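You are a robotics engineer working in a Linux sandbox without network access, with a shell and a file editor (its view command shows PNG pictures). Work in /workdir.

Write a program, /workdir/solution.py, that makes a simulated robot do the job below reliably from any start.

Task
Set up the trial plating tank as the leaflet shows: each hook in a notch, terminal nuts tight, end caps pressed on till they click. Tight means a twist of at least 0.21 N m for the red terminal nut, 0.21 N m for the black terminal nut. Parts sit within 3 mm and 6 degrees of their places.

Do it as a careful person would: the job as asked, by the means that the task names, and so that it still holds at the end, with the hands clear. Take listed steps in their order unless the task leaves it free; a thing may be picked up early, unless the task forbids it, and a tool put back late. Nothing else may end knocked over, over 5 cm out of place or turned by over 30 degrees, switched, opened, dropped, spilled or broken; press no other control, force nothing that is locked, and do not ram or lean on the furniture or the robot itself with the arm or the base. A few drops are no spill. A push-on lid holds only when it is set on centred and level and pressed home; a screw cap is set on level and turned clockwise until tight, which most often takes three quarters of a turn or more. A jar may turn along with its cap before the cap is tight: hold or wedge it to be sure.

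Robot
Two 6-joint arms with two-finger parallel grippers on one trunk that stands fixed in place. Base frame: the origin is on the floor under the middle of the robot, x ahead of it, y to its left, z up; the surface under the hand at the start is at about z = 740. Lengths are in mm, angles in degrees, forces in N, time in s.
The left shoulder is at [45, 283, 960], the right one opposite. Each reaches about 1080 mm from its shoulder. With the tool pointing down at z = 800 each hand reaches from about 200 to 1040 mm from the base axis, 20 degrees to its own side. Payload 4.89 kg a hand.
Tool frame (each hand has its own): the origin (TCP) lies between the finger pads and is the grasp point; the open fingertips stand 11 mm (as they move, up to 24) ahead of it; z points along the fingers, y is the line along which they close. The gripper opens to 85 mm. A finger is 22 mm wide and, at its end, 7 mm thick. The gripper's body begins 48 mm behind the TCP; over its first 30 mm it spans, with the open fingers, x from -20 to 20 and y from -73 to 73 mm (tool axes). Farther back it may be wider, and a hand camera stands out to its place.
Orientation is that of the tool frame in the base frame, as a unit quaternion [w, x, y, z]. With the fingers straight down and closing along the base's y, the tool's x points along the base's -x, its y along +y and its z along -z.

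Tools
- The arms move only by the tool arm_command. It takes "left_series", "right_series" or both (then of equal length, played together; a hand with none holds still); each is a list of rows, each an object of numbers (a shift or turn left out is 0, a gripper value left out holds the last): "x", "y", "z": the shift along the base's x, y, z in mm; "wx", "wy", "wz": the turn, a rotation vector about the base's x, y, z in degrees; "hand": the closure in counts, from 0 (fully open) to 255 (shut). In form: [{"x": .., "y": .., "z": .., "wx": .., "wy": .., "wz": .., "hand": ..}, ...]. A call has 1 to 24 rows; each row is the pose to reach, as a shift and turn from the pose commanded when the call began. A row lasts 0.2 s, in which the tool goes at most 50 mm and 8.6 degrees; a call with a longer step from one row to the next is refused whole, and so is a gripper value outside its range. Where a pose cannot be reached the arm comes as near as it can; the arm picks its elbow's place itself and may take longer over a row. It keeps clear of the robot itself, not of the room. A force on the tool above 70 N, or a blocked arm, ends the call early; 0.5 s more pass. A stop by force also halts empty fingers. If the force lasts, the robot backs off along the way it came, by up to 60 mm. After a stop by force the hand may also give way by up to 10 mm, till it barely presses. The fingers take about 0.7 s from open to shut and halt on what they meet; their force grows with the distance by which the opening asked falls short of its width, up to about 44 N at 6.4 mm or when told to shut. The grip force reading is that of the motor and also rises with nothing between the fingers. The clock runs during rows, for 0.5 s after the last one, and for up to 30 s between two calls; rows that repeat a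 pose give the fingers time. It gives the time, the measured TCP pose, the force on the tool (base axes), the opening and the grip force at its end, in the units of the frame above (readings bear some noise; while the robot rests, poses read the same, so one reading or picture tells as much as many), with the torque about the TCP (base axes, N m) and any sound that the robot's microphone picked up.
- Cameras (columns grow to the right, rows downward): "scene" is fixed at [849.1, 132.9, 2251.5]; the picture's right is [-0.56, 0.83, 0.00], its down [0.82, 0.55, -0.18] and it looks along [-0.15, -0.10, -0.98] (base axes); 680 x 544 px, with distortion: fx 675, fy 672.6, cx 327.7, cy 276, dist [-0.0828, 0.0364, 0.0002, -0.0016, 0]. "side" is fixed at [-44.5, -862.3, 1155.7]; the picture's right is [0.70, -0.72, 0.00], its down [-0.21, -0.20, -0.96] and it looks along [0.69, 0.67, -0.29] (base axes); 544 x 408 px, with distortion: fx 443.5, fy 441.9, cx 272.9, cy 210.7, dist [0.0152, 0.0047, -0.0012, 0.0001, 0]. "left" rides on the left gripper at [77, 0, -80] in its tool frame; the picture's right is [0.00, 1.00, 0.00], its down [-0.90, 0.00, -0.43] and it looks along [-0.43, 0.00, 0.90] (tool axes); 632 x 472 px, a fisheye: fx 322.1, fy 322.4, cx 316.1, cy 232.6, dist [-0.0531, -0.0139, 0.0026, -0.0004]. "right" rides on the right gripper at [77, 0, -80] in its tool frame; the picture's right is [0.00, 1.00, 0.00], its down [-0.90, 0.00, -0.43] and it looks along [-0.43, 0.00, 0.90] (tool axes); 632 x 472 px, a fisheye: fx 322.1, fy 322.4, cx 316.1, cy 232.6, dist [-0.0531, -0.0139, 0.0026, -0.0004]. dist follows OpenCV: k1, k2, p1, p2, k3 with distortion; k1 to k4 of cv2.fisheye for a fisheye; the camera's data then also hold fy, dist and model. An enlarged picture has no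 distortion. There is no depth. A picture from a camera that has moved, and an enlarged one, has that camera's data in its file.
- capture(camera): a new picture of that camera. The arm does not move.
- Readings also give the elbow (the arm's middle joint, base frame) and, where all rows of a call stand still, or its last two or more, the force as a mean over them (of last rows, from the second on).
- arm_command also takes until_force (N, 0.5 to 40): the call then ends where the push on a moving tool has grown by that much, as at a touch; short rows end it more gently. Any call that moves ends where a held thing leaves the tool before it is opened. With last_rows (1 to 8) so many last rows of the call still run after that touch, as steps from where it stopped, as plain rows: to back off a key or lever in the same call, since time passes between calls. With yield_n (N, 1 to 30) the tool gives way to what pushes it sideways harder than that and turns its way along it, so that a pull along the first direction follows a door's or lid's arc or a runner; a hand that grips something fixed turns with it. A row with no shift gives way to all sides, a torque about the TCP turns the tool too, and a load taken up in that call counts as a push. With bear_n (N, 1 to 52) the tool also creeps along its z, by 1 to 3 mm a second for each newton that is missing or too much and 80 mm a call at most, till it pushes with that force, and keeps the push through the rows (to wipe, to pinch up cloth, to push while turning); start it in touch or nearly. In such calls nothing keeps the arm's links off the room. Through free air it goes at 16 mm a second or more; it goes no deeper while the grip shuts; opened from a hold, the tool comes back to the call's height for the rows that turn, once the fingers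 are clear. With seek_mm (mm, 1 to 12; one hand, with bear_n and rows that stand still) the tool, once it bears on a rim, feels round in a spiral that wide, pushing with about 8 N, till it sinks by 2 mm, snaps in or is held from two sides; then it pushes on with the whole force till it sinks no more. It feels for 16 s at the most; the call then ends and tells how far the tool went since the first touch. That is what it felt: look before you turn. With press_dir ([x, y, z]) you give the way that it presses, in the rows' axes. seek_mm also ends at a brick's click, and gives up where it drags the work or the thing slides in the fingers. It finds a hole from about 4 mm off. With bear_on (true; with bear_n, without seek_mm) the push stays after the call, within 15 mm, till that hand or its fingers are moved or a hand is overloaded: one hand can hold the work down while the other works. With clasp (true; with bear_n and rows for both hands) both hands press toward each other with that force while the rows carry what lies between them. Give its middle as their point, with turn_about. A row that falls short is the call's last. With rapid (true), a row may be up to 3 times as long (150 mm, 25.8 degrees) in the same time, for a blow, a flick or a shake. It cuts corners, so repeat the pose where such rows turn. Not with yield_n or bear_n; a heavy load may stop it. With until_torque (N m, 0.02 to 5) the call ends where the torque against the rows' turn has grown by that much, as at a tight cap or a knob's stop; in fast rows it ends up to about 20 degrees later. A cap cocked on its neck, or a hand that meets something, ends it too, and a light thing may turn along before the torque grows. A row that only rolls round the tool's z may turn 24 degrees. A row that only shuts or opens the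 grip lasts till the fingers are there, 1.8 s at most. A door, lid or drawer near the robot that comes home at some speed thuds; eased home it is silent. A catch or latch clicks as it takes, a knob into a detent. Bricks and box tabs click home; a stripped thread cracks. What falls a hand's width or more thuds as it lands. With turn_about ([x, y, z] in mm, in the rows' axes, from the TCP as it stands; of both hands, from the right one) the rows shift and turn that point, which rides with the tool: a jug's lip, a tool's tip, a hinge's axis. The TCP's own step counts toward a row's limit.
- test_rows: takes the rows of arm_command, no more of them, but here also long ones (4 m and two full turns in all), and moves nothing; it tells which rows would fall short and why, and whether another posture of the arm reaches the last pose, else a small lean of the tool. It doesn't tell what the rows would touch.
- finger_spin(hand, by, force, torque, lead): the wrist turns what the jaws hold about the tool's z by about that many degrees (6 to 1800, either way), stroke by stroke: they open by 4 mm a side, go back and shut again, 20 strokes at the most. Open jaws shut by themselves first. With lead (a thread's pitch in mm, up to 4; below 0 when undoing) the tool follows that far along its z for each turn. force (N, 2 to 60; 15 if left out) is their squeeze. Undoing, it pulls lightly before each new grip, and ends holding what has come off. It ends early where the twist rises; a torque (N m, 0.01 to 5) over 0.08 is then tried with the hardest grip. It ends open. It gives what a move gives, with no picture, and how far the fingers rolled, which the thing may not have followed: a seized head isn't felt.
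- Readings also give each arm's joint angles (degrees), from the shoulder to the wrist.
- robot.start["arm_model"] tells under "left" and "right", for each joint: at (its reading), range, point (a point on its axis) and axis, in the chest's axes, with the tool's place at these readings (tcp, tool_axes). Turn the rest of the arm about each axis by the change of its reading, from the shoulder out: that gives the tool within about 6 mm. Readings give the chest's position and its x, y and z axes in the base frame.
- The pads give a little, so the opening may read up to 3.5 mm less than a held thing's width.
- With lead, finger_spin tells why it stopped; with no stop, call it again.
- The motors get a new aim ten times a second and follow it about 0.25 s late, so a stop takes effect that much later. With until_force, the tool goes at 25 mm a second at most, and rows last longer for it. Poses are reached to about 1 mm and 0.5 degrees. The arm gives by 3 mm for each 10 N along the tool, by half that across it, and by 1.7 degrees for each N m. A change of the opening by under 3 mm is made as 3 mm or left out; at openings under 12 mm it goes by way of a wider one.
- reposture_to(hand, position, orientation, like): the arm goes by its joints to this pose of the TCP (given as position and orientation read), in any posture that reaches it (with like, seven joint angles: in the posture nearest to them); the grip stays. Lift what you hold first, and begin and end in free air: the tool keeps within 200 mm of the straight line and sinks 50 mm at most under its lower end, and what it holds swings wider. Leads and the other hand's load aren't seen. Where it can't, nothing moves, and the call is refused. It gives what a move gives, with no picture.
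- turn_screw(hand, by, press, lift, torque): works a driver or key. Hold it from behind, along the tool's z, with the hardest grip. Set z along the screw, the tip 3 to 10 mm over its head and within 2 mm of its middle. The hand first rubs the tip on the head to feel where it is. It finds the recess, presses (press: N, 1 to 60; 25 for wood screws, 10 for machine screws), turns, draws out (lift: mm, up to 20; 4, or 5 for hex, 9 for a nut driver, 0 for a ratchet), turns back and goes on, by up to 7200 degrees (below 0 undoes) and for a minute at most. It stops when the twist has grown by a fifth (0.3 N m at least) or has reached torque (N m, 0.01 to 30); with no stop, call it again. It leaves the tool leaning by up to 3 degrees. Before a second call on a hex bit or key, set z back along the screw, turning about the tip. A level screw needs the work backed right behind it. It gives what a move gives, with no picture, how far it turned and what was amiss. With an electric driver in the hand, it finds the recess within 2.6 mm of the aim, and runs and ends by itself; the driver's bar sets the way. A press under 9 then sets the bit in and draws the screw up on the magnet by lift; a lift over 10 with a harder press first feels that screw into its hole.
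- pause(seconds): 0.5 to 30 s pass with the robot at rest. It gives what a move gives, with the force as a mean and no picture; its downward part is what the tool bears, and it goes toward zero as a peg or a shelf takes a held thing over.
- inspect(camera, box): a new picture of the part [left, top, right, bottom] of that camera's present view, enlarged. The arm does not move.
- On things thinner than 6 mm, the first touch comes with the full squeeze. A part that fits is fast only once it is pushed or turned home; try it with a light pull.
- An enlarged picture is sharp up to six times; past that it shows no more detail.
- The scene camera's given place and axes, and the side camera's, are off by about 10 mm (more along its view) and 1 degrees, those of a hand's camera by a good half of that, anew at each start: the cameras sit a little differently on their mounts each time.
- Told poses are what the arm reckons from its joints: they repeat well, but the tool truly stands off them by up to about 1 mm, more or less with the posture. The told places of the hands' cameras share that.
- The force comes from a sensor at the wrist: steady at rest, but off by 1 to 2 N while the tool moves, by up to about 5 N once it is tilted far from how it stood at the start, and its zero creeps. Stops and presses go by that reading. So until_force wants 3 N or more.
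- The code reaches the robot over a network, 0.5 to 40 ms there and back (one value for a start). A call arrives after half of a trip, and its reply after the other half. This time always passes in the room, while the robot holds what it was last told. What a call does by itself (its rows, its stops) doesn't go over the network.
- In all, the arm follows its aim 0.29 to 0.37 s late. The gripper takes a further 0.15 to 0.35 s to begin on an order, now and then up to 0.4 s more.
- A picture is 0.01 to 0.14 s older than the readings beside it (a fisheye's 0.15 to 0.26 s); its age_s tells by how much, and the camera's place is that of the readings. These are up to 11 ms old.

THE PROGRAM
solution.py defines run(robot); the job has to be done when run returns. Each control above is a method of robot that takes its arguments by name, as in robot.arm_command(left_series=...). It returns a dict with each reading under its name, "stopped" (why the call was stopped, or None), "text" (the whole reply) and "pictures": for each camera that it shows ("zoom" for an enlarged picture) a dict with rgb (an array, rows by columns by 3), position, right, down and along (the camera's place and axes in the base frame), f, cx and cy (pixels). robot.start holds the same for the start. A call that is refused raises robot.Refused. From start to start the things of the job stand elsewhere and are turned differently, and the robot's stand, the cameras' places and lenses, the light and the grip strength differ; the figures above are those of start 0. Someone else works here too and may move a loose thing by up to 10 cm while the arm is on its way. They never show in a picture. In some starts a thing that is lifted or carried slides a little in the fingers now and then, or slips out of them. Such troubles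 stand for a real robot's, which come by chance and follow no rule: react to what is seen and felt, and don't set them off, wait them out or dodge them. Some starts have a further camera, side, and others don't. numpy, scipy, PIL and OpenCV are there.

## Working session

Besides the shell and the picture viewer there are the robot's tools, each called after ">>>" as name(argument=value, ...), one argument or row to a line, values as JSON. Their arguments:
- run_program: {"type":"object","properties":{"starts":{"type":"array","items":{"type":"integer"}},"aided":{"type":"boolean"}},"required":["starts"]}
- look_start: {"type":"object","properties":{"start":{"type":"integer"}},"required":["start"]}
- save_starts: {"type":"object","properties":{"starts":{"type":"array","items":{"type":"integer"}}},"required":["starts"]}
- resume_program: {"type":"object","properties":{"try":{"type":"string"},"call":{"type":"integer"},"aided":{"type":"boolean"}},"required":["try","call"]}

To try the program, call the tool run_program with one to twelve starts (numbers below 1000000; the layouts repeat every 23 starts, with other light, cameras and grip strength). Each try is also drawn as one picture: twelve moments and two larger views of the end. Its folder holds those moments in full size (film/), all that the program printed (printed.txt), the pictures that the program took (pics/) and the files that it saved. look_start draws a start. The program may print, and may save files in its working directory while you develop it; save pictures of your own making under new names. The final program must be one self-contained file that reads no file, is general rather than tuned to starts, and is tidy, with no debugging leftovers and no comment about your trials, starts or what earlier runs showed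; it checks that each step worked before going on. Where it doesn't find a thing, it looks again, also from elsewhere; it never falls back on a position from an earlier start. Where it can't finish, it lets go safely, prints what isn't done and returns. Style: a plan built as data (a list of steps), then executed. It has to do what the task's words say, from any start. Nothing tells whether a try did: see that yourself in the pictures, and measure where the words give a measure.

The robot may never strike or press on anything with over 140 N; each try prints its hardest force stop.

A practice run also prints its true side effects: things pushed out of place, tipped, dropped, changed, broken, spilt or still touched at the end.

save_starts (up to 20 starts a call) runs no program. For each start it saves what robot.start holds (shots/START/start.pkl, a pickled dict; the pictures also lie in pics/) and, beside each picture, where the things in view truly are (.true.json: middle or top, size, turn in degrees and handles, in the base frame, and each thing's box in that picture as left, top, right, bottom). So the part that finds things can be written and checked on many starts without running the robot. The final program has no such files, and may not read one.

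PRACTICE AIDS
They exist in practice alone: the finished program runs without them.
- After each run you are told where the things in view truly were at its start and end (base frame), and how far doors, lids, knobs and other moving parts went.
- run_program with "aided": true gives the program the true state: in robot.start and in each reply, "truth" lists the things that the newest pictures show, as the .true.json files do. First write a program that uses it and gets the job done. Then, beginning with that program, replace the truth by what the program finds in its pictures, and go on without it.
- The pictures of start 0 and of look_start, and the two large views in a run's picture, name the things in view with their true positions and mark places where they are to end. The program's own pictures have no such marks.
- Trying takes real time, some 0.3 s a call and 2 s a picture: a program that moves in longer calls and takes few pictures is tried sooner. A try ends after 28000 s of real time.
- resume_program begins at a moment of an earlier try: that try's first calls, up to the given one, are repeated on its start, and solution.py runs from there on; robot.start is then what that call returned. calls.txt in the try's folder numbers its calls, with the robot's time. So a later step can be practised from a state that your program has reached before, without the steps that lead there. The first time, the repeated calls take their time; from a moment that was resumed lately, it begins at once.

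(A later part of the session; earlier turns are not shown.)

```bash
cd /workdir && cat src/55_detect.py
```

```text
# ---------------------------------------------------------------------------------------------
# Finding things: guesses from corners, rods and spots of colour, tested against the pictures
# ---------------------------------------------------------------------------------------------

def corners(lines, reach):
    """For each two lines at right angles: their frame, the gap between them, and their spans in it."""
    ways, middles = unit(lines[:, 1] - lines[:, 0]), lines.mean(1)
    a, b = np.nonzero((np.abs(ways @ ways.T) < 0.1) & (cdist(middles, middles) < reach))
    longer = norm(lines[a, 1] - lines[a, 0]) > 0.8 * norm(lines[b, 1] - lines[b, 0])
    a, b = a[longer], b[longer]
    R = frame(cross(ways[a], ways[b]), ways[a])
    origin = middles[a] + ways[a] * ((middles[b] - middles[a]) * ways[a]).sum(1, keepdims=True)
    spans = np.stack([((lines[k] - origin[:, None]) * R[:, None, :, axis]).sum(2) for axis, k in enumerate((a, b))], 1)
    return pose(R, origin), ((middles[b] - origin) * R[:, :, 2]).sum(1), spans


def distinct(poses, shape, count, apart=4.0):
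    """The first so many poses that differ from each other."""
    marks, kept = apply(poses, np.array([shape.bounds[0], shape.bounds[1], shape.middle + 20 * EX])), []
    left = np.ones(len(poses), bool)
    while left.any() and len(kept) < count:
        kept.append(left.argmax())
        left &= norm(marks - marks[kept[-1]]).max(1) > apart
    return poses[kept]


def corner_guesses(shape, lines, weights, shortest, admits, count):
    """Poses that lay two edges of the shape on two of the lines, best first by the other lines they meet."""
    edges = shape.lines[norm(shape.lines[:, 1] - shape.lines[:, 0]) > shortest]
    own, own_gaps, own_spans = corners(np.vstack([edges, edges[:, ::-1]]), 1e4)
    lengths = norm(lines[:, 1] - lines[:, 0])
    usable = np.nonzero((lengths > shortest) & (lengths < 2.1 * shape.radius))[0]
    poses = [np.zeros((0, 4, 4))]
    for T, gap, spans in zip(*corners(lines[usable[np.argsort(-weights[usable])[:350]]], 1.2 * shape.radius)):
        k = np.nonzero(np.abs(own_gaps - gap) < 1.6)[0]
        shared = np.minimum(own_spans[k, :, 1], spans[:, 1]) - np.maximum(own_spans[k, :, 0], spans[:, 0])
        alike = (shared > 0.8 * np.ptp(spans, axis=1)) & (shared > 0.3 * np.ptp(own_spans[k], axis=2))
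        poses.append(T @ inverse(own[k[alike.all(1)]]))
    poses = np.concatenate(poses)
    poses = poses[admits(poses)]
    cell, low = 1.2, shape.bounds[0] - 4
    high = np.minimum(shape.bounds[1], shape.lines.max((0, 1))) + 4
    low = np.maximum(low, shape.lines.min((0, 1)) - 4)
    grid = np.zeros(((high - low) / cell).astype(int) + 1, np.uint8)
    for line in shape.lines:
        first, last = ((line.min(0) - low) / cell - 0.8).astype(int), ((line.max(0) - low) / cell + 1.8).astype(int)
        grid[tuple(map(slice, first, last))] |= np.uint8(1 << np.abs(line[1] - line[0]).argmax())
    points, whose = along_lines(lines, shape.radius / 14)
    ways, worth = unit(lines[:, 1] - lines[:, 0])[whose], np.minimum(weights, 12)[whose]
    middles, score = apply(poses, shape.middle[None])[:, 0], np.zeros(len(poses))
    patches = np.unique((middles // 25) @ (1, 1e3, 1e6), return_inverse=True)[1]
    for patch in range(patches.max(initial=-1) + 1):
        members = np.nonzero(patches == patch)[0]
        near = norm(points - middles[members].mean(0)) < shape.radius + 15
        for k in np.array_split(members, len(members) // 300 + 1):
            at = np.clip(((apply(inverse(poses[k]), points[near]) - low) / cell).astype(int), 0, np.array(grid.shape) - 1)
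            bits = (np.abs(ways[near] @ poses[k, :3, :3]) > 0.985) @ (1, 2, 4)
            score[k] = ((grid[at[..., 0], at[..., 1], at[..., 2]] & bits) > 0) @ worth[near]
    return distinct(poses[np.argsort(-score)[:20000]], shape, count)


def rod_guesses(shape, lines, weights, views, admits):
    """Poses that lay an instrument's rod along one of the lines, and its head on edges of the views."""
    length, poses = -shape.bounds[0, 2], [np.zeros((0, 4, 4))]
    spans = norm(lines[:, 1] - lines[:, 0])
    for k in [k for k in np.argsort(-weights * spans) if 20 < spans[k] < length + 5][:200]:
        for near, far in (lines[k], lines[k, ::-1]):
            axis = unit(near - far)
            poses.append(pose(frame(axis, cross(axis, (0.6, 0.1, 0.8))),
                              near + np.outer(np.arange(0, max(length - spans[k], 1), 5), axis)))
    poses = np.concatenate(poses)
    poses = poses[admits(poses)]
    rims = np.nonzero(norm(shape.points[:, :2]) > 11)[0][::4]
    found = np.reshape([glance(shape.points[rims], shape.tangents[rims], poses, view, 1.8) for view in views], (len(views), -1))
    return distinct(poses[np.argsort(-np.nansum(found, 0) / (np.isfinite(found).sum(0) + 1))], shape, 60)


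def spot_guesses(kind, spot, top):
    """Poses of a round part whose head is at the spot: upright, upside down, then lying or leaning."""
    shape = SHAPES[kind]
    head = np.array([0, 0, min(shape.bounds[1, 2] / 2, 13)])
    length = head[2] - shape.bounds[0, 2]
    rise = np.clip((spot[2] - top - 3) / length, 0, 0.9) if length > 40 else 0
    ways = bearing(np.arange(0, 360, 8 if length > 40 else 30)) * np.sqrt(1 - rise ** 2) + rise * EZ
    R = frame(np.vstack([EZ, -EZ, ways, *[ways + 1.1 * EZ] * (kind in NUTS)]), (0.6, -0.8, 0.1))
    poses = pose(R, spot - R @ head)
    lowest = apply(poses, shape.skin)[..., 2].min(1) - top
    return moved(poses, np.outer(lowest * (lowest < 5), -EZ))


BLENDS = {  # the blend of L, a and b in which a tint stands out, by how much at least, and the blur in mm
    "red": ((0, 1, 0), 5, 7.5), "dark": ((-1, 0, -0.5), 5, 7.5), "pale": ((0.1, 0, -1), 0.9, 7.5),
    "bright": ((1, 0, -0.5), 4, 7.5), "broad and pale": ((0.1, 0, -1), 0.9, 11.5),
    "broad and red": ((0, 1, 0), 4, 12.5), "broad and dark": ((-1, 0, 0), 4, 12.5)}


def colour_spots(views, top):
    """Points in space at which several views show a small round patch of each tint."""
    peaks = {tint: [] for tint in BLENDS}
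    for number, view in enumerate(views):
        scale = view.f / ((view.eye[2] - top) / max(-view.rays(view.size / 2)[2], 0.4))
        shrink = min(1, 4 / 7.5 / scale)
        lab = cv2.resize(view.lab(), None, fx=shrink, fy=shrink, interpolation=cv2.INTER_AREA)
        for tint, (blend, least, blur) in BLENDS.items():
            size = blur * scale * shrink
            smooth = cv2.GaussianBlur(lab @ np.float32(blend), (0, 0), size)
            xx, yy, xy = (cv2.Sobel(smooth, cv2.CV_32F, *order) / 4 for order in ((2, 0), (0, 2), (1, 1)))
            bulge = (-(xx + yy) / 2 - np.hypot((xx - yy) / 2, xy)) * 2 * size ** 2
            rows, columns = np.nonzero((bulge == cv2.dilate(bulge, np.ones((9, 9)))) & (bulge > least))
            best = np.argsort(-bulge[rows, columns])[:30]
            rays = view.rays((np.c_[columns, rows][best] + 0.5) / shrink - 0.5)
            peaks[tint] += [np.r_[number, view.eye, ray, b] for ray, b in zip(rays, bulge[rows, columns][best])]
    return {tint: crossings(np.array(rays).reshape(-1, 8), top) for tint, rays in peaks.items()}


def crossings(rays, top, within=7.0):
    """Points that sight lines (view number, eye, direction, strength) of several views pass, each
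    with the sum of their strengths. Points just over the bench need fewer of them."""
    number, eye, way = rays[:, 0], rays[:, 1:4], rays[:, 4:7]
    a, b = np.nonzero((number[:, None] < number) & (way @ way.T < 0.985))
    normal = cross(way[a], way[b])
    ranges = (cross(eye[b] - eye[a], way[b]) * normal).sum(1) / (normal * normal).sum(1)
    points = eye[a] + way[a] * ranges[:, None]
    points = points[(np.abs(((eye[b] - eye[a]) * unit(normal)).sum(1)) < 4) & (ranges > 80)
                    & (points[:, 2] > top + 18) & (points[:, 2] < top + 170)]
    low = eye + way * ((top + 11 - eye[:, 2]) / np.minimum(way[:, 2], -0.1))[:, None]
    points, bonus = np.vstack([low, points]), np.r_[np.full(len(low), 1.6), np.ones(len(points))]
    ranges = points @ way.T - (eye * way).sum(1)
    votes = np.maximum(1 - (cdist(points, eye, "sqeuclidean") - ranges ** 2) / within ** 2, 0) * bonus[:, None]
    found, sums = [], votes.sum(1)
    while len(points) and len(found) < 120 and sums.max() > 2.1:
        k = sums.argmax()
        used = votes[k] > 0
        across = np.eye(3) - way[used, :, None] * way[used, None]
        spot = low[used].mean(0) if k < len(low) else np.linalg.solve(across.sum(0), (across @ eye[used, :, None]).sum(0))[:, 0]
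        found.append((spot, rays[used, 7].sum()))
        sums -= votes[:, used].sum(1)
        votes[:, used] = 0
    return found


def filled(world, views, cells):
    """Through which cells hardly any view shows the bare bench, though no known thing is in the way."""
    votes, voters = np.zeros((2, len(cells)))
    for view in views:
        behind = cells + (cells - view.eye) * ((cells[:, 2] - world.top) / (view.eye[2] - cells[:, 2]))[:, None]
        seen = view.sees(behind, world.things)
        if seen.any():
            image = np.log(cv2.GaussianBlur(view.rgb, (0, 0), 1) + np.float32(8))
            columns, rows = view.project(cells[seen])[0].round().astype(int).T
            edges = cv2.morphologyEx(image, cv2.MORPH_GRADIENT, np.ones((3, 3)))[rows, columns].max(1)
            change = image[rows, columns] - np.median(image[::8, ::8], (0, 1))
            shade = change.mean(1)
            votes[seen] += (norm(change - shade[:, None]) > 0.08) | (np.abs(shade + 0.15) > 0.35) | (edges > 0.08)
            voters += seen
    return (votes > 0.85 * voters) & (voters > 3)


def colours_at(points, views, others):
    colours = [np.zeros((0, 3))]
    for view in views:
        columns, rows = view.project(points[view.sees(points, others)])[0].round().astype(int).T
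        colours.append((view.rgb[rows, columns] + 4.0) / view.cast)
    return np.concatenate(colours)


def colour_cast(world, views):
    """The tinge that light and camera lend to these views, judged by the tank, which is grey."""
    skin = world.tank.skin[::3]
    colours = colours_at(skin[skin[:, 2] > world.top + 10], views, world.without(world.tank))
    green, blue = np.median(colours[:, 1:] / colours[:, :2], axis=0) / (1.04, 0.95) if len(colours) > 200 else (1, 1)
    return 1 / green, 1, blue


def tint_of(points, views, others):
    """What the thing at these points looks to be made of."""
    colours = colours_at(points, views, others)
    if not len(colours):
        return None
    level = np.median([np.percentile(view.rgb[::16, ::16, 1], 75) for view in views])
    green, blue, light = np.median(np.c_[colours[:, 1:] / colours[:, :2], colours[:, 1] / level], axis=0)
    if green < 0.74:
        return "red" if blue > 0.73 else "copper"
    if blue < 0.72:
        return "brass"
    return "blue" if green > 1.35 and blue > 1.25 else "dark" if light < 0.45 else "grey" if light < 0.8 else "pale"


STEEL, RING = ("dark", "grey", "pale"), bearing(np.arange(0, 360, 45))
TINTS = {"heater": ("red", "copper"), "air pipe": ("blue",), "thermometer": STEEL + ("brass", "copper"),
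         "anode bar": ("copper", "red"), "cathode bar": ("brass",), "red nut": ("red", "copper"),
         "black nut": STEEL[:2], "cap": STEEL[1:], "panel": ("brass", "copper"), "anode": STEEL}
FAINT = {"thermometer": 1.3, "black nut": 1.12}  # allowances for parts whose edges show poorly
SPOTS = {"heater": "red", "thermometer": "broad and pale", "air pipe": "pale",
         "red nut": "red", "black nut": "dark", "cap": "pale"}


def twins(kind, T):
    """The pose and others that look much like it."""
    middle = SHAPES[kind].middle
    if kind in HANGERS:
        turns = [((0, 9.8, 0), EZ, 180), ((0, 9.8, -69.5), EY, 180), ((0, 9.8, -69.5), EX, 180)]
        turns += [((0, 9.8, -103.5), EX, angle) for angle in (-12, -6, 6, 12)]
    elif kind in BARS:
        turns = [(middle, EX, angle) for angle in (90, 180, 270)]
    else:
        turns = [] if kind in INSTRUMENTS + FIXTURES else [(middle, EX, 180)]
    return [T] + [T @ shift(*point) @ turn(axis, angle) @ shift(*np.negative(point)) for point, axis, angle in turns]


class Finder:
    """Finds things in one set of views."""

    def __init__(self, world, views):
        self.world, self.views, self.finds = world, views, []
        self._lines = self._spots = None

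    @property
    def lines(self):
        return self.unexplained(170)

    def unexplained(self, height):
        """Those lines in space, up to a height, that no known thing accounts for."""
        if self._lines is None:
            self._lines = raise_lines(self.views, self.world.top, 2.3 if len(self.views) > 9 else 1.7)
        lines, weights = self._lines
        points = np.linspace(lines[:, 0], lines[:, 1], 5, axis=1)
        gap = self.world.gaps(points, 0, far=3, bench=False, clutter=False)
        free = ((gap < 1.8).sum(1) < 4) & (points[..., 2].min(1) < self.world.top + height)
        return lines[free], weights[free]

    def spots(self, tint):
        """Spots of a tint that no known thing accounts for, the plainest first."""
        if self._spots is None:
            self._spots = colour_spots(self.views, self.world.top)
            self._spots["pale"] += [pair for pair in self._spots["bright"] if self.world.in_tank(pair[0], 40)]
        found = [(strength / (1 + sum(view.sees(spot[None], self.world.things)[0] for view in self.views)), spot)
                 for spot, strength in self._spots[tint] if 2 < self.world.gaps(spot[None], 0, bench=False, clutter=False)[0]
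                 and self.world.gaps(spot[None], 0)[0] < 24]
        return [spot for _, spot in sorted(found, key=lambda pair: -pair[0])]

    def possible(self, kind, poses, give=4.0, skip=()):
        """Which poses stand in nothing else, and do not float."""
        if kind in FIXTURES:
            facing = (poses[:, 0, 0] > 0.8) | (kind != "shelf")
            return facing & (poses[:, 2, 2] > 0.997) & (np.abs(poses[:, 2, 3] - self.world.top) < 7)
        shape = SHAPES[kind]
        skin = apply(poses, shape.sparse_skin)
        lowest = skin[..., 2].min(1) - self.world.top
        result = (lowest > -give) & (lowest < 150)
        cores, gaps = apply(poses[result], shape.cores), self.world.gaps(skin[result], 0, skip, far=22)
        result[result] = ((gaps.min(1) < 20) & ((gaps < 1.5 - give).mean(1) < 0.2)
                          & (self.world.clearance(cores, 0, skip, far=2, clutter=False) > 1.5 - give))
        return result

    def showing(self, shape, T, others, count):
        """The views that show most of a thing, from different sides."""
        points = apply(T, shape.points[::max(1, len(shape.points) // 24)])
        worth = np.array([view.sees(points, others).mean() for view in self.views])
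        ways, chosen = unit(np.reshape([view.eye for view in self.views], (-1, 3)) - points.mean(0)), []
        while len(chosen) < count and worth.max(initial=0) > 0.04:
            chosen.append(worth.argmax())
            worth = worth * np.clip(angle_between(ways, ways[chosen[-1]]) / 30, 0.3, 1)
            worth[chosen] = 0
        return [self.views[k] for k in chosen]

    def tested(self, kind, T, rough=False, skip=()):
        """The thing that a guess leads to; its score is 0 if that cannot be."""
        shape, others = SHAPES[kind], self.world.without(*skip)
        views = self.showing(shape, T, others, 4 if rough else 12)
        slack = (20, 20, 5, 0.05, 0.05, 30) if kind in FIXTURES else FREE
        thin = max(1, len(shape.points) // (70 if rough else 500))
        if rough and (kind in SMALL or kind in INSTRUMENTS and T[2, 2] < -0.999):
            T = slid(shape, T, views, others)
        T, tally = fit(shape, T, views, others, (3, 1.5, 0.8) if rough else (2, 1.2, 0.7, 0.5), slack, thin=thin)
        if kind in SMALL + ("thermometer", "air pipe") and abs(T[2, 2]) < 0.95:
            T = pose(frame(T[:3, 2], cross(EZ, T[:3, 2])), T[:3, 3])
        T = T if rough else rolled(kind, T, views[:6], others)
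        sound = len(views) > 1 and self.possible(kind, T[None], 2.5, skip)[0]
        inside = 11 * RING + 13 * EZ if kind in NUTS else shape.cores
        sound = sound and (kind in FIXTURES or tint_of(apply(T, inside), views, others) in TINTS[kind])
        thing = Thing(kind, shape, T, support(tally) * sound * FAINT.get(kind, 1))
        if sound and kind in NUTS and T[2, 2] < 0.6:
            boss = apply(T, 6.5 * RING - 0.1 * EZ)
            thing.score += 0.09 if tint_of(boss, views, others + [thing]) in ("brass", "copper") else -0.09
        return thing

    def best_twin(self, kinds, T, skip=()):
        found = [self.tested(kind, twin, False, skip) for kind in kinds for twin in twins(kind, T)
                 if self.possible(kind, twin[None], 6, skip)[0]]
        return max(found, key=lambda thing: thing.score, default=Thing(kinds[0], SHAPES[kinds[0]], T))

    def at_spots(self, kind, tint):
        """For each spot of a tint, the poses of a kind that it suggests."""
        probe, things, poses = SHAPES["cap"], self.world.things, []
        for rank, spot in enumerate(self.spots(tint)):
            T = pose(None, spot - probe.middle)
            if rank < 12 or tint_of(apply(T, probe.cores), self.showing(probe, T, things, 6), things) in TINTS[kind]:
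                poses.append(spot_guesses(kind, spot, self.world.top))
        return np.reshape(poses, (len(poses), -1 if poses else 3, 4, 4))

    def plausible(self, kind, poses):
        poses = poses.reshape(-1, 4, 4)
        return poses[self.possible(kind, poses, 6)]

    def guesses(self, kind):
        """Batches of poses to try, the likeliest first."""
        shape, bars = SHAPES[kind], self.world.all(*BARS)
        if kind == "cradle":
            yield [shift(*bar.middle[:2], self.world.top) @ turn(EZ, heading(bar.pose)) @ shift(x, y)
                   for bar in bars if bar.middle[2] > self.world.top + 15 for x in (-8, 0, 8) for y in (-42, 0, 42)]
        if len(shape.boxes):
            shortest, count = (30, 10) if kind in FIXTURES else (8, 70 if kind in HANGERS else 25)
            yield corner_guesses(shape, *self.lines, shortest, lambda poses: self.possible(kind, poses), count)
        elif kind in INSTRUMENTS:
            yield [stand.pose @ shift(0, y, 110.2) @ turn(EZ, roll)
                   for stand in self.world.all("stand") for y in (-58, 0, 58) for roll in (0, 60, 120)]
            spotted = self.at_spots(kind, SPOTS[kind])
            yield self.plausible(kind, np.vstack([spotted[:12, 0], spotted[:, 1]]))
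            yield rod_guesses(shape, *self.lines, self.views, lambda poses: self.possible(kind, poses, 6))
            yield self.plausible(kind, spotted[:4, 2:])
        else:
            yield [bar.pose @ shift(side * POST_X, 0, BAR_END + height)
                   for bar in bars if bar.seat for side in SIDES for height in (2, 7)]
            spotted = self.at_spots(kind, SPOTS[kind])
            for batch in (spotted[:12, :2], spotted[12:, 0], spotted[:4, 2:], spotted[4:24, 2:]):
                yield self.plausible(kind, batch)
            if kind in NUTS:  # upside down, a nut shows a ring of its tint round the brass boss
                yield self.plausible(kind, self.at_spots(kind, f"broad and {SPOTS[kind]}")[:12, :2])

    def find(self, kind, count, least):
        """Add up to so many things of a kind to the world, and give them. Nothing is found twice."""
        found = []
        for batch in self.guesses(kind):
            for guess in sorted((self.tested(kind, T, True) for T in batch), key=lambda thing: -thing.score)[:count + 8]:
                known = [other.middle for other in self.world.things + self.finds if other.kind == kind]
                if (guess.score > least - 0.1 and self.possible(kind, guess.pose[None], 2.5)[0]
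                        and all(norm(guess.middle - middle) > 9 for middle in known)):
                    thing = self.best_twin([kind], guess.pose)
                    if thing.score > least:
                        self.add(thing)
                        found.append(thing)
                    if len(found) == count:
                        return found
        return found

    def add(self, thing):
        self.world.things.append(thing)
        self.finds.append(thing)
        if thing.kind == "tank":
            self.world.top = thing.pose[2, 3]
        if thing.kind == "shelf":
            self.world.things.append(Thing("leaflet", SHAPES["leaflet"], thing.pose @ LEAFLET_ON_SHELF))
```

```bash
cd /workdir && sed -n 1,250p src/70_grips.py
```

```text
# ---------------------------------------------------------------------------------------------
# Grips. A hold is the tool's pose in the frame of the part that it holds.
# ---------------------------------------------------------------------------------------------

ALL_ROUND = bearing(np.arange(0, 180, 15))
GAPE, NARROW_GAPE = 14.0, 7.0


def grip_sites(kind):
    """Where a part may be pinched: a point between the pads, the axes along which they may close, the width."""
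    if kind in HANGERS:
        thickness = np.ptp(SHAPES[kind].boxes[-1, :, 1])
        return ([((0, y, z), [EX], 20) for y, z in ((0, 6), (2, -4), (9.7, -14), (9.7, -24))]
                + [((0, 9.8, z), [EX], 38) for z in (-47, -65, -88)]
                + [((0, 0, 0), [EY], 23.4)] + [((0, 9.8, z), [EY], thickness) for z in (-55, -85)])
    if kind in BARS:
        ridges = SHAPES[kind].boxes[3:, :, 0].mean(1)
        return ([((x, 0, 7), [EY], 13.2) for x in (0, -12, 12, -24, 24, -38, 38, -65, 65)]
                + [((x, 0, 7.5), [EZ], 15) for x in ridges])
    if kind in SMALL:
        height, width = SHAPES[kind].bounds[1, 2], 2 * SHAPES[kind].bounds[1, 0]
        return [((0, 0, 0.62 * height), ALL_ROUND, width), ((0, 0, height / 2), [EZ], height)]
    head, rod = {"heater": (26, 13.6), "thermometer": (32, 5.9), "air pipe": (24, 7.8)}[kind]
    return [((0, 0, 18 if kind == "heater" else 9), ALL_ROUND, head)] + [((0, 0, z), ALL_ROUND[::2], rod) for z in (-30, -55, -80)]


def opens_round(shape, holds, opening, margin):
    """At which holds the open fingers get round a shape with that much to spare."""
    balls, free = gripper_balls(opening, True), np.ones(len(holds), bool)
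    for back in (0, 10, 22, 45):
        free[free] = (shape.distance(apply(holds[free] @ shift(z=-back), balls[:, :3])) - balls[:, 3]).min(1) >= margin
    return free


def looseness(kind, holds, width):
    """A cost for each hold, from how little of the pads touches the part; infinite if it cannot be had."""
    shape, tip = SHAPES[kind], finger_reach(width)
    pad = np.array([(x, 0, tip - z) for x in range(-10, 11, 2) for z in np.r_[0.5:8, 9:36:2]])
    touch = np.all([shape.distance(apply(holds, pad + EY * side * (width / 2 - 0.5))) < 0 for side in SIDES], 0)
    weight = touch / np.maximum(touch.sum(1, keepdims=True), 1)
    centre = weight @ pad
    grasp = np.sqrt((weight * norm(pad - centre[:, None]) ** 2).sum(1)) + 0.1
    bite = (touch * (tip - pad[:, 2])).max(1) + 0.1
    lever = norm(apply(inverse(holds), shape.middle[None])[:, 0] - centre)
    cost = 7 / bite + (0.12 if kind in BARS else 0.025) * lever / grasp + 0.08 * np.abs(centre[:, 0])
    cost += 1.5 * (width < 3) + (kind in BARS) * np.minimum((lever / 28) ** 2, 1.5)
    usable = bite > (3 if kind == "cap" else 2)  # a cap's shoulder would wedge the fingertips up
    usable[usable] = opens_round(shape, holds[usable], width + NARROW_GAPE, 2.5)
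    return np.where(usable, cost, np.inf)


@cache
def grips(kind):
    """Holds, their widths and their costs."""
    found = []
    for anchor, axes, width in grip_sites(kind):
        ways = np.array([(apply(turn(axis, np.arange(0, 360, 15)), [EX if axis[2] else EZ])[:, 0], [axis] * 24) for axis in axes])
        z, y = ways.transpose(1, 0, 2, 3).reshape(2, -1, 3)
        depths = (-2, 1.5, 4, 7) if kind in SMALL + INSTRUMENTS else (0, 2, 3.5, 6, 10)
        holds = np.vstack([pose(frame(z, cross(y, z)), anchor + z * (depth - finger_reach(width))) for depth in depths])
        cost = looseness(kind, holds, width)
        holds, cost = holds[np.isfinite(cost)], cost[np.isfinite(cost)]
        found += [(holds @ turn(EZ, flip), np.full(len(cost), float(width)), cost) for flip in (0, 180)]
    return tuple(np.concatenate(column) for column in zip(*found))


@cache
def attitudes():
    """Rotations of a tool that points anywhere from straight down to nearly level."""
    ways = np.array([bearing(a) * np.sin(t) - EZ * np.cos(t) for t in np.radians(np.arange(0.1, 76, 7.5))
                     for a in spread(0, 360, min(360, 9 / np.sin(t)))])
    R = (pose(frame(ways, (0.6, 0.1, 0.8)))[:, None] @ turn(EZ, np.arange(0, 360, 10)))[..., :3, :3].reshape(-1, 3, 3)
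    return R[np.abs(R[:, 2, 1]) < 0.6]


def skewed_grips(part, admits):
    """Holds, widths and costs as from grips, but with the pads askew to the faces that they pinch.
    The part gives way or jams as they shut, so that these serve only to get it out into the open."""
    shape, found = part.shape, [(np.zeros((0, 4, 4)), [], [])]
    skin, R = shape.surface(0.6), part.pose[:3, :3].T @ attitudes()
    for anchor, axes, width in grip_sites(part.kind) + [((x, 0, 6), [EZ], 12) for x in (-10, 10) if part.kind in HANGERS]:
        axes = np.vstack([axes, np.negative(axes)])
        axes = axes[(R[:, :, 1] @ axes.T).argmax(1)]
        skew = angle_between(axes, R[:, :, 1])
        k = np.nonzero(skew < 47)[0]
        k = k[admits(part.pose @ pose(R[k], anchor) @ shift(z=-16), width)]
        near = np.float32(skin - anchor)[norm(skin - anchor) < 40]
        x, y, z = np.float32(R[k]).transpose(2, 0, 1) @ near.T
        faces = [np.abs(axes[k] @ near.T - side * width / 2) < 0.8 for side in SIDES]
        lever = norm(shape.middle - anchor)
        for aside, depth in itertools.product((-6, 0, 6), (1, 4, 7, 11)):
            inside, well_inside = (np.abs(x - aside) < 11) & (z < depth), np.abs(x - aside) < 9
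            ends = [np.where(inside, side * y, -99).max(1) for side in SIDES]
            bite = np.min([np.where(face & well_inside, depth - z, 0).max(1)
                           * (np.where(face & inside, side * y, -99).max(1) > end - 0.5)
                           for side, face, end in zip(SIDES, faces, ends)], 0)
            good = (bite > 3) & (sum(ends) < 70)
            spans = np.ceil(sum(ends)[good] / 3) * 3
            offsets = np.c_[np.full(len(spans), aside), (ends[1] - ends[0])[good] / 2, depth - finger_reach(spans)]
            found.append((pose(R[k[good]], anchor) @ pose(None, offsets), spans, skew[k[good]] / 15 + 8 / bite[good] + lever / 100))
    return tuple(np.concatenate(column) for column in zip(*found))


def squared(hold, width):
    """The turn, in a part's frame, that sets it square to the pads of a skewed hold."""
    closing, pivot = hold[:3, 1], apply(hold, EZ * (finger_reach(width) - 4))
    axis = np.eye(3)[np.abs(closing).argmax()]
    R = Rotation.align_vectors([closing], [axis * np.sign(axis @ closing)])[0].as_matrix()
    return pose(R, pivot - R @ pivot)


def rests(kind):
    """The ways in which a part lies stable on the bench (which way is down in its frame), and how
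    many further moves each of them calls for."""
    if kind in HANGERS:
        return [((0, -89, -20.5), 0), (EY, 0.3), ((47.5, 0, 9), 0.3), ((-47.5, 0, 9), 0.3)]
    if kind in BARS:
        return [(-EZ, 0), (EZ, 1)]
    around = bearing(np.arange(0, 360, 15))
    if kind in SMALL:
        return [(-EZ, 0), (EZ, 2)] + [(way, 1) for way in around]
    slope = {"heater": 0.068, "thermometer": 0.138, "air pipe": 0.047}[kind]
    return [(way - slope * EZ, 0) for way in around]


@dataclass(eq=False)
class Step:
    """Seat a part of a kind at a place in the tank's frame; steps with no kind clear and tidy the bench."""
    label: str
    kind: str = None
    place: tuple = None

    @property
    def turns(self):
        """How the part may be turned about the vertical."""
        return (0,) if self.kind in HANGERS else (0, 180) if self.kind in BARS + ("heater",) else range(0, 360, 15)

    @property
    def entry(self):
        """How far over its seat the part is quite free."""
        return 125 if self.kind in HANGERS else 100 if self.kind in INSTRUMENTS else POST_TOP - self.place[2]

    @property
    def drops(self):
        """How far over its seat it may be let go."""
        return (0, 3, 6) if self.kind in HANGERS + INSTRUMENTS else (3.5,) if self.kind == "cap" else (0,)


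@dataclass
class Move:
    """What to do next with a part: pick, seat, pass, rest, draw or slide it. The part is to be at the pose,
    and the arm's tool at the hold, its fingers open by gape more than the width."""
    cost: float
    action: str = None
    part: Thing = None
    arm: Arm = None
    pose: np.ndarray = None
    hold: np.ndarray = None
    width: float = 0.0
    gape: float = GAPE
    drop: float = 0.0
    way_out: np.ndarray = None
    skewed: bool = False


NO_MOVE = Move(np.inf)
PASS_COST, REST_COST, HOVER = 2.0, 4.5, 25.0


def tilt_of(tools):
    return angle_between(tools[..., :3, 2], -EZ)


def strain(arm, tools, opening, stand_off, skip):
    """A cost for the tool at each pose, from its tilt and from how near it comes to things and
    to the joints' limits; infinite where it cannot be. A shift by stand_off must be free too, or
    else the way back along the tool."""
    stand_off = -STAND_OFF * tools[:, :3, 2] if stand_off is None else stand_off
    world, q, cost = arm.rig.world, arm.joints(tools), (tilt_of(tools) / 55) ** 2
    cost += np.maximum(0, 1 - np.minimum(q - arm.limits[0], arm.limits[1] - q).min(1) / 15)
    cost[~np.isfinite(cost)] = np.inf
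    balls, worst, snags = gripper_balls(opening, True), np.full(len(tools), 9.0), np.zeros(len(tools))
    for share in (0, 1, 0.15, 0.4, 0.7):
        k = np.nonzero(np.isfinite(cost))[0]
        there = moved(tools[k], share * np.broadcast_to(stand_off, (len(tools), 3))[k])
        centres = apply(there, balls[:, :3])
        gap = np.where((centres[..., 2] - balls[:, 3]).min(1) < world.top + 0.2, -1.0, 9.0)
        gap[gap > 0] = world.clearance(centres[gap > 0], balls[:, 3], skip, 5, bench=False, clutter=False)
        if share in (0, 1):
            links = arm.clearance(arm.joints(there[gap > 1]), False, opening, skip, links_only=not share)
            gap[gap > 1] = np.where(links > 6, gap[gap > 1], -1)
            np.maximum.at(snags, k[gap > 1], world.snags(centres[gap > 1, ::3], balls[::3, 3]))
        worst[k] = np.minimum(worst[k], gap)
        cost[worst < 1] = np.inf
    return cost + 0.3 * np.maximum(4.5 - worst, 0) + snags


def share_well(hold, width, theirs, their_width, margin):
    """Can a gripper come, shut and open at their hold while another has this hold on the same part?"""
    own, fingers, to_own = gripper_balls(width, True), finger_shape(width), inverse(hold) @ theirs
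    for gape, back in ((GAPE, 0), (0, 0), (GAPE, 25)):
        balls = gripper_balls(their_width + gape, True)
        centres = apply(to_own @ shift(z=-back), balls[:, :3])
        if ((fingers.distance(centres) - balls[:, 3]).min() < margin
                or (cdist(centres, own[:, :3]) - balls[:, 3:] - own[:, 3]).min() < margin):
            return False
    return True


def cheapest(moves):
    return min(moves, key=lambda move: move.cost, default=NO_MOVE)


def along_legs(legs):
    """Shifts, about 5 mm apart, along a way."""
    corners = np.cumsum(legs, 0)
    return np.vstack([np.linspace(a, b, int(norm(b - a) / 5) + 2)[1:] for a, b in zip([0 * EZ, *corners], corners)])


class Planner:
    """Chooses the moves that take one part to the seat of a step; with no step, to a free place on the bench."""

    def __init__(self, rig, part, step=None, skewed=False):
        self.rig, self.world, self.part, self.step, self.skewed = rig, rig.world, part, step, skewed
        self.skip, self._takers, self._part_costs = (part,), {}, {}
        self.holds, self.widths, self.costs = skewed_grips(part, self.admits) if skewed else grips(part.kind)
        if part.seat and part.kind in SMALL:
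            self.costs = np.where(self.suits(self.holds, self.widths), self.costs, np.inf)

    def admits(self, tools, opening):
        """A rough test: which tool poses are within reach and not deep in anything."""
        balls, free = gripper_balls(opening), np.any([arm.reaches(tools) for arm in self.rig.arms], 0)
        free[free] = self.world.clearance(apply(tools[free], balls[:, :3]), balls[:, 3], self.skip, 3, clutter=False) > -12
        return free

    # --- what to do with the part in hand

    def seating(self, arm, hold, width):
        """The best way to seat the part with this hold."""
        step = self.step
        if step is None or not self.suits(hold[None], width)[0]:
            return NO_MOVE
        seats = self.world.tank.pose @ shift(*step.place) @ turn(EZ, np.array(step.turns))
        for drop in step.drops:
            tools = moved(seats, drop * EZ) @ hold
            cost = strain(arm, tools, width + 10, (step.entry + HOVER) * EZ, self.skip) + 0.15 * drop
            usable = np.isfinite(cost)
            cost[usable] = np.maximum(cost[usable], strain(arm, tools[usable], width + 10, None, self.skip))
            if np.isfinite(cost).any():
                effort = np.nan_to_num(np.abs(arm.joints(tools)[:, 5])) / 400
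```

```bash
cd /workdir && sed -n 251,480p src/70_grips.py; cat src/75_room.py
```

```text
                return Move(cost.min(), "seat", self.part, arm, seats[(cost + effort).argmin()], hold, width, drop=drop)
        return NO_MOVE

    def suits(self, holds, widths):
        """Which holds can seat this kind of part at all."""
        kind, tilt = self.part.kind, tilt_of(holds)
        tips = holds[:, :3, 3] + holds[:, :3, 2] * np.reshape(finger_reach(widths), (-1, 1))
        if kind in SMALL:
            return (tilt < 4) & (tips[:, 2] > 6) & (norm(tips[:, :2]) < (1.8 if kind in NUTS else 6))
        if kind in BARS:
            return (tilt < 50) & (np.abs(holds[:, 1, 1]) > 0.9) & (np.abs(tips[:, 0]) < 30)
        return (tilt < 50) & (tips[:, 2] > (-15 if kind in HANGERS else -4))

    def takers(self, arm):
        """The best ways for an arm to seat the part if it may take it as it likes."""
        if arm not in self._takers:
            options = np.nonzero(self.suits(self.holds, self.widths))[0] if self.step else np.zeros(0, int)
            if len(self.step.turns if self.step else ()) > 2:
                options = options[np.abs(self.holds[options, 1, 1]) > 0.999]
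            merit = self.costs[options] + (tilt_of(self.holds[options]) / 55) ** 2
            moves = ((k, self.seating(arm, self.holds[k], self.widths[k])) for k in options[np.argsort(merit)][:240])
            found = ((move.cost + self.costs[k] + self.mistrust(move.hold), move) for k, move in moves if move.action)
            self._takers[arm] = sorted(itertools.islice(found, 120 if self.part.kind in BARS else 14), key=lambda pair: pair[0])
        return self._takers[arm]

    def passing(self, arm, hold, width, limit):
        """The best way to hand the part to the other arm for seating."""
        rolls = turn(EZ, np.arange(0, 360, 45) if self.step and len(self.step.turns) > 2 else np.zeros(1))
        tries, margin = 0, 1.2 if arm.held else 2.8
        for cost, taker in self.takers(arm.other):
            if cost + PASS_COST >= limit or tries > 5:
                break
            for theirs in rolls @ taker.hold:
                if share_well(hold, width, theirs, taker.width, margin) and share_well(theirs, taker.width, hold, width, margin):
                    tries += 1
                    strain, where = self.meeting(arm, hold, width, theirs, taker.width)
                    if np.isfinite(strain):
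                        return Move(cost + PASS_COST + strain, "pass", self.part, arm.other, where, theirs, taker.width)
        return NO_MOVE

    def meeting(self, arm, hold, width, theirs, their_width):
        """Cost and pose of the part at which both arms can have their holds on it."""
        level = frame(-(hold[:3, 2] + theirs[:3, 2]) + 1e-3, hold[:3, 2] - theirs[:3, 2] + 1e-3 * EX).T
        turns = np.array([turn(EZ, np.arange(0, 360, 20)) @ turn(EX, a) @ turn(EY, b) @ pose(level)
                          for a in (0, -35, 35, -70, 70) for b in (0, -25, 25)]).reshape(-1, 4, 4)
        places = np.array([(max(400, self.world.front + 120) + x, y, self.world.top + z)
                           for x in (0, 100) for y in (0, -150, 150) for z in (170, 280)])
        poses = moved(turns @ shift(*-self.part.shape.middle), places[:, None]).reshape(-1, 4, 4)
        over_tank = (np.abs(apply(inverse(self.world.tank.pose), places)[:, :2]) < (190, 150)).all(1)
        cost = np.repeat((places[:, 2] - self.world.top) / 500 + over_tank, len(turns))
        sides = ((arm, hold, width), (arm.other, theirs, their_width))
        for one, its, _ in sides:
            for tools in (poses @ its, poses @ its @ shift(z=-STAND_OFF)):
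                q = one.joints(tools)
                cost += 0.1 * (tilt_of(tools) / 55) ** 2 + np.maximum(0, 1 - np.minimum(q - one.limits[0], one.limits[1] - q).min(1) / 20)
        wrists = [(poses @ its @ shift(z=-TOOL_LENGTH))[:, 1, 3] * one.side for one, its, _ in sides]
        cost += np.maximum(0, sum(wrists) + 100) / 60 + self.whim(len(cost))
        best = np.argsort(cost)[:min(60, np.isfinite(cost).sum())]
        for k in np.array_split(best, 4):
            if not len(k):
                break
            joints = [one.joints(poses[k] @ its) for one, its, _ in sides]
            (a, a_sizes), (b, b_sizes) = (one.balls(q, size + GAPE, False) for (one, _, size), q in zip(sides, joints))
            apart = norm(a[:, :, None] - b[:, None]) - a_sizes[:, None] - b_sizes
            gap = np.minimum(apart[:, :LINKS].min((1, 2)), apart[:, :, :LINKS].min((1, 2)))
            for one, its, size in sides:
                for back in (0, STAND_OFF):
                    gap = np.minimum(gap, one.clearance(one.joints(poses[k] @ its @ shift(z=-back)), False, size + GAPE, self.skip))
            gap = np.minimum(gap, self.world.clearance(apply(poses[k], self.part.shape.sparse_skin), 0, self.skip))
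            if gap.max() > 25:
                return cost[k[(gap > 25).argmax()]], poses[k[(gap > 25).argmax()]]
        return np.inf, None

    @cached_property
    def free_places(self):
        """The two roomiest places near the front of the bench."""
        nearest = max(350, self.world.front + 100)
        cells = np.array([(nearest + x, y, self.world.top + 8) for x in range(0, 170, 25) for y in range(-500, 500, 25)])
        room = [replace(thing, pose=thing.home).distance(cells) for thing in self.world.things if thing.home is not None]
        room = np.min([*room, self.world.gaps(cells, 0, self.skip, 150, bench=False)], 0)
        merit = room - np.abs(cells[:, :2] - (nearest + 70, 0)) @ (0.1, 0.08)
        first = cells[merit.argmax()]
        return first, cells[(merit - 1e3 * (norm(cells - first) < 180)).argmax()]

    def resting(self, arm, hold, width):
        """The best way to put the part down where it is easy to take up again; at worst just as it hangs."""
        shape, balls, poses, cost = self.part.shape, gripper_balls(width + GAPE, True), [], []
        for down, further in rests(self.part.kind) + [(hold[:3, 2], 3)]:
            lying = pose(frame(-unit(down), (0.6, 0.1, 0.8)).T) @ shift(*-shape.middle)
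            lying = moved(lying, EZ * (1 - apply(lying, shape.skin)[:, 2].min()))
            tool = lying @ hold
            rise, slope = max(0, 0.5 + (balls[:, 3] - apply(tool, balls[:, :3])[:, 2]).max()), abs(tool[2, 1])
            if tilt_of(tool) < 78 and slope < 0.7 and rise < 15:
                poses += [moved(turn(EZ, np.arange(0, 360, 30)) @ lying, (*place[:2], self.world.top + rise))
                          for place in self.free_places]
                futile = self.part.rests * bool(self.step) * (3 if abs(lying[2, 2] - self.part.pose[2, 2]) < 0.3 else 1)
                cost += [REST_COST * (1 + further) + futile + slope + rise / (1 if self.part.kind in SMALL else 8)] * 24
        if not poses:
            return NO_MOVE
        poses, cost = np.vstack(poses), np.array(cost)
        cost += 0.15 * np.maximum(0, 30 - self.world.clearance(apply(poses, shape.sparse_skin), 0, self.skip, bench=False))
        cost += strain(arm, poses @ hold, width + GAPE, None, self.skip) + self.whim(len(cost))
        return Move(cost.min(), "rest", self.part, arm, poses[cost.argmin()], hold, width) if np.isfinite(cost.min()) else NO_MOVE

    def onward(self, arm, hold, width, limit=np.inf):
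        """The best next move for an arm that has this hold on the part."""
        best = self.seating(arm, hold, width)
        best = replace(best, cost=best.cost + self.mistrust(hold))
        if min(best.cost, limit) > PASS_COST + 0.5:
            best = cheapest([best, self.passing(arm, hold, width, min(best.cost, limit))])
        if min(best.cost, limit) > REST_COST:
            best = cheapest([best, self.resting(arm, hold, width)])
        return best

    def mistrust(self, holds):
        """A cost for holds like those that have failed."""
        return sum(1.5 * np.exp(-norm(holds[..., :3, 3] - failed[:3, 3]) / 12) for failed in self.part.failed)

    def whim(self, count):
        """Random costs, so that a move that has not helped is not planned just the same again."""
        return self.rig.random.random(count) * min(len(self.part.failed) + self.part.rests, 4) / 2

    # --- getting the part out

    @cached_property
    def holders(self):
        """The stand or the tank, if the part is an instrument that sticks in one of their holes."""
        rod = apply(self.part.pose, np.linspace(0, self.part.shape.bounds[0, 2], 30)[:, None] * EZ)
        return [thing for thing in self.world.all("stand", "tank") if self.part.kind in INSTRUMENTS and thing.distance(rod).min() < -1.5]

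    @cached_property
    def ways(self):
        """Ways out to try, as tuples of legs, the plainest first."""
        lengthwise = self.part.pose[:3, 2] * np.sign(self.part.pose[2, 2])
        if self.holders:
            return [(tuple(lengthwise * 125),)]
        nearest = min(self.world.all(*FIXTURES), key=lambda fixture: fixture.distance(self.part.middle)[0])
        ways = [[lift * EZ] for lift in (70, 140)] + [[3 * EZ, run * lengthwise, 70 * EZ] for run in (50, 130)]
        ways += [[rise * EZ, run * way, lift * EZ] for run in (12, 40, 90, 160) for rise in (4, 22, 50) for lift in (70, 140)
                 for way in bearing(heading(nearest.pose) + np.arange(0, 360, 30))]
        return [tuple(map(tuple, legs)) for legs in ways]

    def part_cost(self, legs):
        """What it costs to move the part alone along the legs: it may brush loose parts, and nothing else."""
        if legs not in self._part_costs:
            skin, shifts, loose = self.part.skin, along_legs(legs), self.world.loose
            skip, cost = [self.part, *loose, *self.holders], np.inf
            allowed = self.world.clearance(skin, 0, skip, 2, bench=False, clutter=False) - 1
            if (self.world.clearance(skin + shifts[-1], 0, self.skip, 12) > 10
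                    and self.world.clearance(skin + shifts[:, None], 0, skip, 2, bench=False, clutter=False).min() > allowed):
                brushed = self.world.clearance(skin + shifts[:, None], 0, [self.part, *self.world.without(*loose)], 2,
                                               bench=False, clutter=False).min() < -1
                cost = norm(np.array(legs)).sum() / 400 + 0.15 * len(legs) + 2 * brushed
            self._part_costs[legs] = cost
        return self._part_costs[legs]

    def way_out(self, arm, hold, width):
        """Cost and corners (as shifts) of the best way to take the part out into free air."""
        tool, balls, best = self.part.pose @ hold, gripper_balls(width, True), (np.inf, None)
        skip, outline = [self.part, *self.world.loose], np.vstack([self.part.skin, apply(tool, balls[:, :3])])
        turned_skin = apply(self.part.pose @ squared(hold, width), self.part.shape.skin) if self.skewed else None
        backward = [] if self.holders else [((0, 0, 5), tuple(-130 * tool[:3, 2]))]
        for number, legs in enumerate(self.ways[:2] + backward + self.ways[2:]):
            if best[0] < 1 + number / 40:
                break
            cost = self.part_cost(legs)
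            if cost >= best[0]:
                continue
            shifts = along_legs(legs)
            tools = moved(tool, shifts[::-2])
            cost += max(0, self.world.intrusion(outline + shifts[:, None], 0).max() - self.world.intrusion(outline, 0))
            if (cost < best[0] and arm.reaches(tools).all() and arm.clearance(arm.joints(tools[:1]), False, width, self.skip)[0] > 4
                    and self.world.clearance(apply(tools, balls[:, :3]), balls[:, 3], skip, 3, clutter=False).min() > 0.2
                    and not (self.skewed and self.world.clearance(turned_skin + shifts[shifts[:, 2] > 55, None], 0, skip, 3,
                                                                  bench=False, clutter=False).min(initial=3) < 1)):
                best = cost, np.cumsum(legs, 0)
        return best

    def approaches(self, numbers):
        """Those of the numbered holds at which the open fingers can get: cost, arm, number and gape."""
        options, tools = [], self.part.pose @ self.holds[numbers]
        for arm, width in itertools.product(self.rig.arms, np.unique(self.widths[numbers])):
            k = np.nonzero(self.widths[numbers] == width)[0]
            for gape, extra in ((GAPE, 0), (NARROW_GAPE, 1)):
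                cost = strain(arm, tools[k], width + gape, None, self.skip) + self.costs[numbers[k]] + extra
                cost += 3 * np.abs(tools[k, 2, 1]) * (abs(self.part.pose[2, 2]) < 0.3) + self.mistrust(self.holds[numbers[k]])
                balls = np.vstack([gripper_balls(width + more, True)[::3] for more in (0, gape)])
                usable, intrusion = np.isfinite(cost), np.full(len(k), np.inf)
                intrusion[usable] = self.world.intrusion(apply(tools[k[usable]], balls[:, :3]), balls[:, 3])
                options += [(c, arm, j, gape) for c, j in zip((cost + intrusion)[usable], numbers[k[usable]])]
                k = k[intrusion > 1]
        return options

    def picking(self):
        """The best way to pick the part up from where it lies."""
        tools, best, tried, onwards = self.part.pose @ self.holds, NO_MOVE, [], {}
        numbers = np.nonzero((tilt_of(tools) < 80) & (np.abs(tools[:, 2, 1]) < 0.6))[0]
        numbers = numbers[np.argsort(self.costs[numbers] + self.mistrust(self.holds[numbers]))]
        least_onward = np.where(self.suits(self.holds, self.widths), 0, PASS_COST) if self.step else np.full(len(tools), REST_COST)
        for batch in np.array_split(numbers, len(numbers) // 3000 + 1):
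            options = [] if best.action else self.approaches(batch)
            for cost, arm, k, gape in sorted(options, key=lambda option: option[0] + least_onward[option[2]]):
                hold, width = self.holds[k], self.widths[k]
                if cost + least_onward[k] >= best.cost or len(tried) > 100:
                    break
                if not opens_round(self.part.shape, hold[None], width + gape, 1)[0] or any(
                        one is arm and dot(hold[:3, :3], other[:3, :3]).min() > 0.99 and norm(hold[:3, 3] - other[:3, 3]) < 9
                        for one, other in tried):
                    continue
                likeness = arm, *inverse(hold)[:3, 2 * (self.part.kind in SMALL):].round(1).flat
                if likeness not in onwards:
                    onwards[likeness] = self.onward(arm, hold, width, best.cost - cost).cost
                    tried += [(arm, hold)] * bool(np.isfinite(onwards[likeness]))
                if cost + onwards[likeness] < best.cost:
                    extra, way_out = self.way_out(arm, hold, width)
                    best = cheapest([best, Move(cost + onwards[likeness] + extra, "pick", self.part, arm, self.part.pose, hold,
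                                                width, gape, way_out=way_out, skewed=self.skewed)])
        return best


# ---------------------------------------------------------------------------------------------
# Making room for a part that lies too cramped for a plain grip
# ---------------------------------------------------------------------------------------------

HANDLES = {  # where the fingertips go to pinch a fixture from above, the line of closing, the width
    "rack": [((x, y, 103), EY, 14) for x in (0, -45, 45) for y in (-33, 33)] + [((x, 0, 100), EX, 10) for x in (-113, 113)],
    "tank": [((0, -101.4, 106), EY, 5.8), ((0, 81.1, 113), EY, 47.1), ((-126, 0.7, 113), EX, 38), ((126, 0.7, 113), EX, 38)],
}
FAIR, COSTLY, SLIDE_COST = 10.0, 16.0, 3.0


def sliding(rig, fixture, goal):
    """The best way to slide a fixture to a pose. It had better not sweep anything along."""
    world, way, best = rig.world, goal[:3, 3] - fixture.pose[:3, 3], NO_MOVE
    riders, poses = world.riders(fixture), between(fixture.pose, goal, 10)
    skin, skip = apply(poses, fixture.shape.surface(4)), [fixture, *riders]
    if world.clearance(skin, 0, [*skip, *world.loose], 5, bench=False, clutter=False).min() < 2:
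        return NO_MOVE
    swept = sum(fixture.shape.distance(apply(inverse(poses), part.skin)).min() < min(fixture.distance(part.skin).min(), 1) - 1.5
                for part in world.loose if part not in riders)
    cost = SLIDE_COST + norm(way) / 100 + 3 * swept + 2 * (world.snags(skin, 3) + world.intrusion(skin, 3)).max() + (fixture.kind == "tank")
    for (tip, axis, width), flip, arm in itertools.product(HANDLES[fixture.kind], SIDES, rig.arms):
        hold = pose(frame(-EZ, cross(flip * axis, -EZ)), tip + EZ * finger_reach(width))
        effort = (strain(arm, fixture.pose[None] @ hold, width + 10, None, [fixture])[0]
                  + strain(arm, poses @ hold, width + 10, None, [*skip, *world.loose]).max()
                  + 5 * (1 - abs(unit(way) @ fixture.pose[:3, :3] @ axis)) + norm(cross(hold[:3, 3], axis)[2:]) / 100)
        best = cheapest([best, Move(cost + effort, "slide", fixture, arm, goal, hold, width, 10)])
    return best


def returning(rig, fixture):
    """The best way to slide a fixture back to its place, or as near to it as can be."""
    moves = (sliding(rig, fixture, goal) for goal in (fixture.home, *moved(fixture.home, 20 * bearing(np.arange(0, 360, 45)))))
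    return next((move for move in moves if move.action), NO_MOVE)


def taking_out(rig, part):
    """The best way to pick a part up just to put it down in the open."""
    move = Planner(rig, part).picking()
    return move if move.cost < FAIR else cheapest([move, Planner(rig, part, skewed=True).picking()])


def hemmed_in(rig, part):
    """Is a part so near the tank that it cannot be got at, whatever else is taken away?"""
    with rig.world.supposing([other for other in rig.world.loose if other is not part]):
        return rig.world.tank.distance(part.skin).min() < 70 and taking_out(rig, part).cost >= FAIR


def sliding_clear(rig, part, neighbours):
    """The best way to slide the rack or the tank so that a part can be got at, its neighbours aside."""
    world, best = rig.world, NO_MOVE
    goals = [(fixture, fixture.pose @ shift(*distance * way)) for fixture in world.all(*HANDLES)
             if fixture.distance(part.middle)[0] < 300 for way in bearing(np.arange(0, 360, 90)) for distance in (60, 110, 160)]
    slides = [sliding(rig, fixture, goal) for fixture, goal in goals
              if apply(goal, fixture.shape.skin)[:, 0].min() > min(max(300, world.front + 20), fixture.skin[:, 0].min() - 1)]
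    for skewed in (False, True):
        for slide in sorted(slides, key=lambda move: move.cost):
            if slide.cost + REST_COST + 2 * skewed < best.cost:
                with world.supposing(neighbours):
                    world.carry(slide.part, slide.pose)
                    after = Planner(rig, part, skewed=skewed).picking().cost
                best = cheapest([best, replace(slide, cost=slide.cost + after)])
    return best


def making_room(rig, part, waiting=()):
    """The best next move to get a cramped part into the open: take it with a skewed grip, take a
    neighbour away, or slide a fixture. The waiting parts are those that this one is in the way of."""
    world, best = rig.world, taking_out(rig, part)
    if best.cost < FAIR:
        return best
    gaps = {other: other.distance(part.skin).min() for other in world.loose if other is not part and other not in waiting}
    neighbours = sorted((other for other in gaps if gaps[other] < 90), key=gaps.get)
    if neighbours:
        with world.supposing(neighbours):
            alone = taking_out(rig, part).cost
        if alone < best.cost - 1:
            for other in neighbours:
                move = making_room(rig, other, (*waiting, part))
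                if move.action:
                    return move
    slide = sliding_clear(rig, part, neighbours)
    return slide if slide.cost < best.cost + 1 else best


def uncovering(rig, move, waiting=()):
    """The move, unless its part has another lying on it: then the one that takes that away."""
    for other in rig.world.burdens(move.part) if move.action == "pick" else ():
        first = NO_MOVE if other in waiting else taking_out(rig, other)
        if first.cost < COSTLY:
            return uncovering(rig, first, (*waiting, move.part))
    return move


def swings(move):
    """Does the move lift a bar so far from its middle, for the depth of its bite, that it would swing in the fingers?"""
    if move.action != "pick" or move.part.kind not in BARS:
        return False
    along, _, height = apply(move.hold, EZ * finger_reach(move.width))
    return abs(along) + 2 * max(height, 0) > 33


def centring(rig, move):
    """The move, unless its bar would swing: then one that just draws the bar to where its middle can be got at."""
    world, bar, draws = rig.world, move.part, []
    if not swings(move) or bar.pose[2, 2] < 0.9 or bar.middle[2] > world.top + 30 or len(bar.failed) > 2:
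        return move
    gaps = partial(world.clearance, radii=0, skip=[bar], far=2, bench=False, clutter=False)
    for run, way in itertools.product((45, 25, 11), bearing(heading(bar.pose) + np.arange(0, 360, 90))):
        legs = [2 * EZ, run * way, -2 * EZ]
        shifts = along_legs(legs)
        if (np.isfinite(strain(move.arm, moved(bar.pose @ move.hold, shifts), move.width + move.gape, None, [bar])).all()
                and gaps(bar.skin + shifts[:, None]).min() > min(gaps(bar.skin), 0) - 1):
            with world.supposing():
                bar.pose = moved(bar.pose, run * way)
                after = Planner(rig, bar).picking()
            if not swings(after):
                draws.append(replace(move, cost=after.cost, action="draw", way_out=np.cumsum(legs, 0)))
    return cheapest(draws) if cheapest(draws).cost < COSTLY else move


def fishing(rig, part, step):
    """The best next move to get a part out of the tank or off it. What bars the way is taken off, the last first."""
    move = Planner(rig, part, step if part.kind == step.kind else None).picking()
    move = move if move.action else taking_out(rig, part)
    covers = [thing for one in PLAN[::-1] for thing in rig.world.all(*BARS, *SMALL, *HANGERS) if thing.seat is one]
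    if move.action or not covers:
        return move
    with rig.world.supposing(covers):
        worthwhile = taking_out(rig, part).action
    return Planner(rig, covers[0]).picking() if worthwhile else NO_MOVE
```

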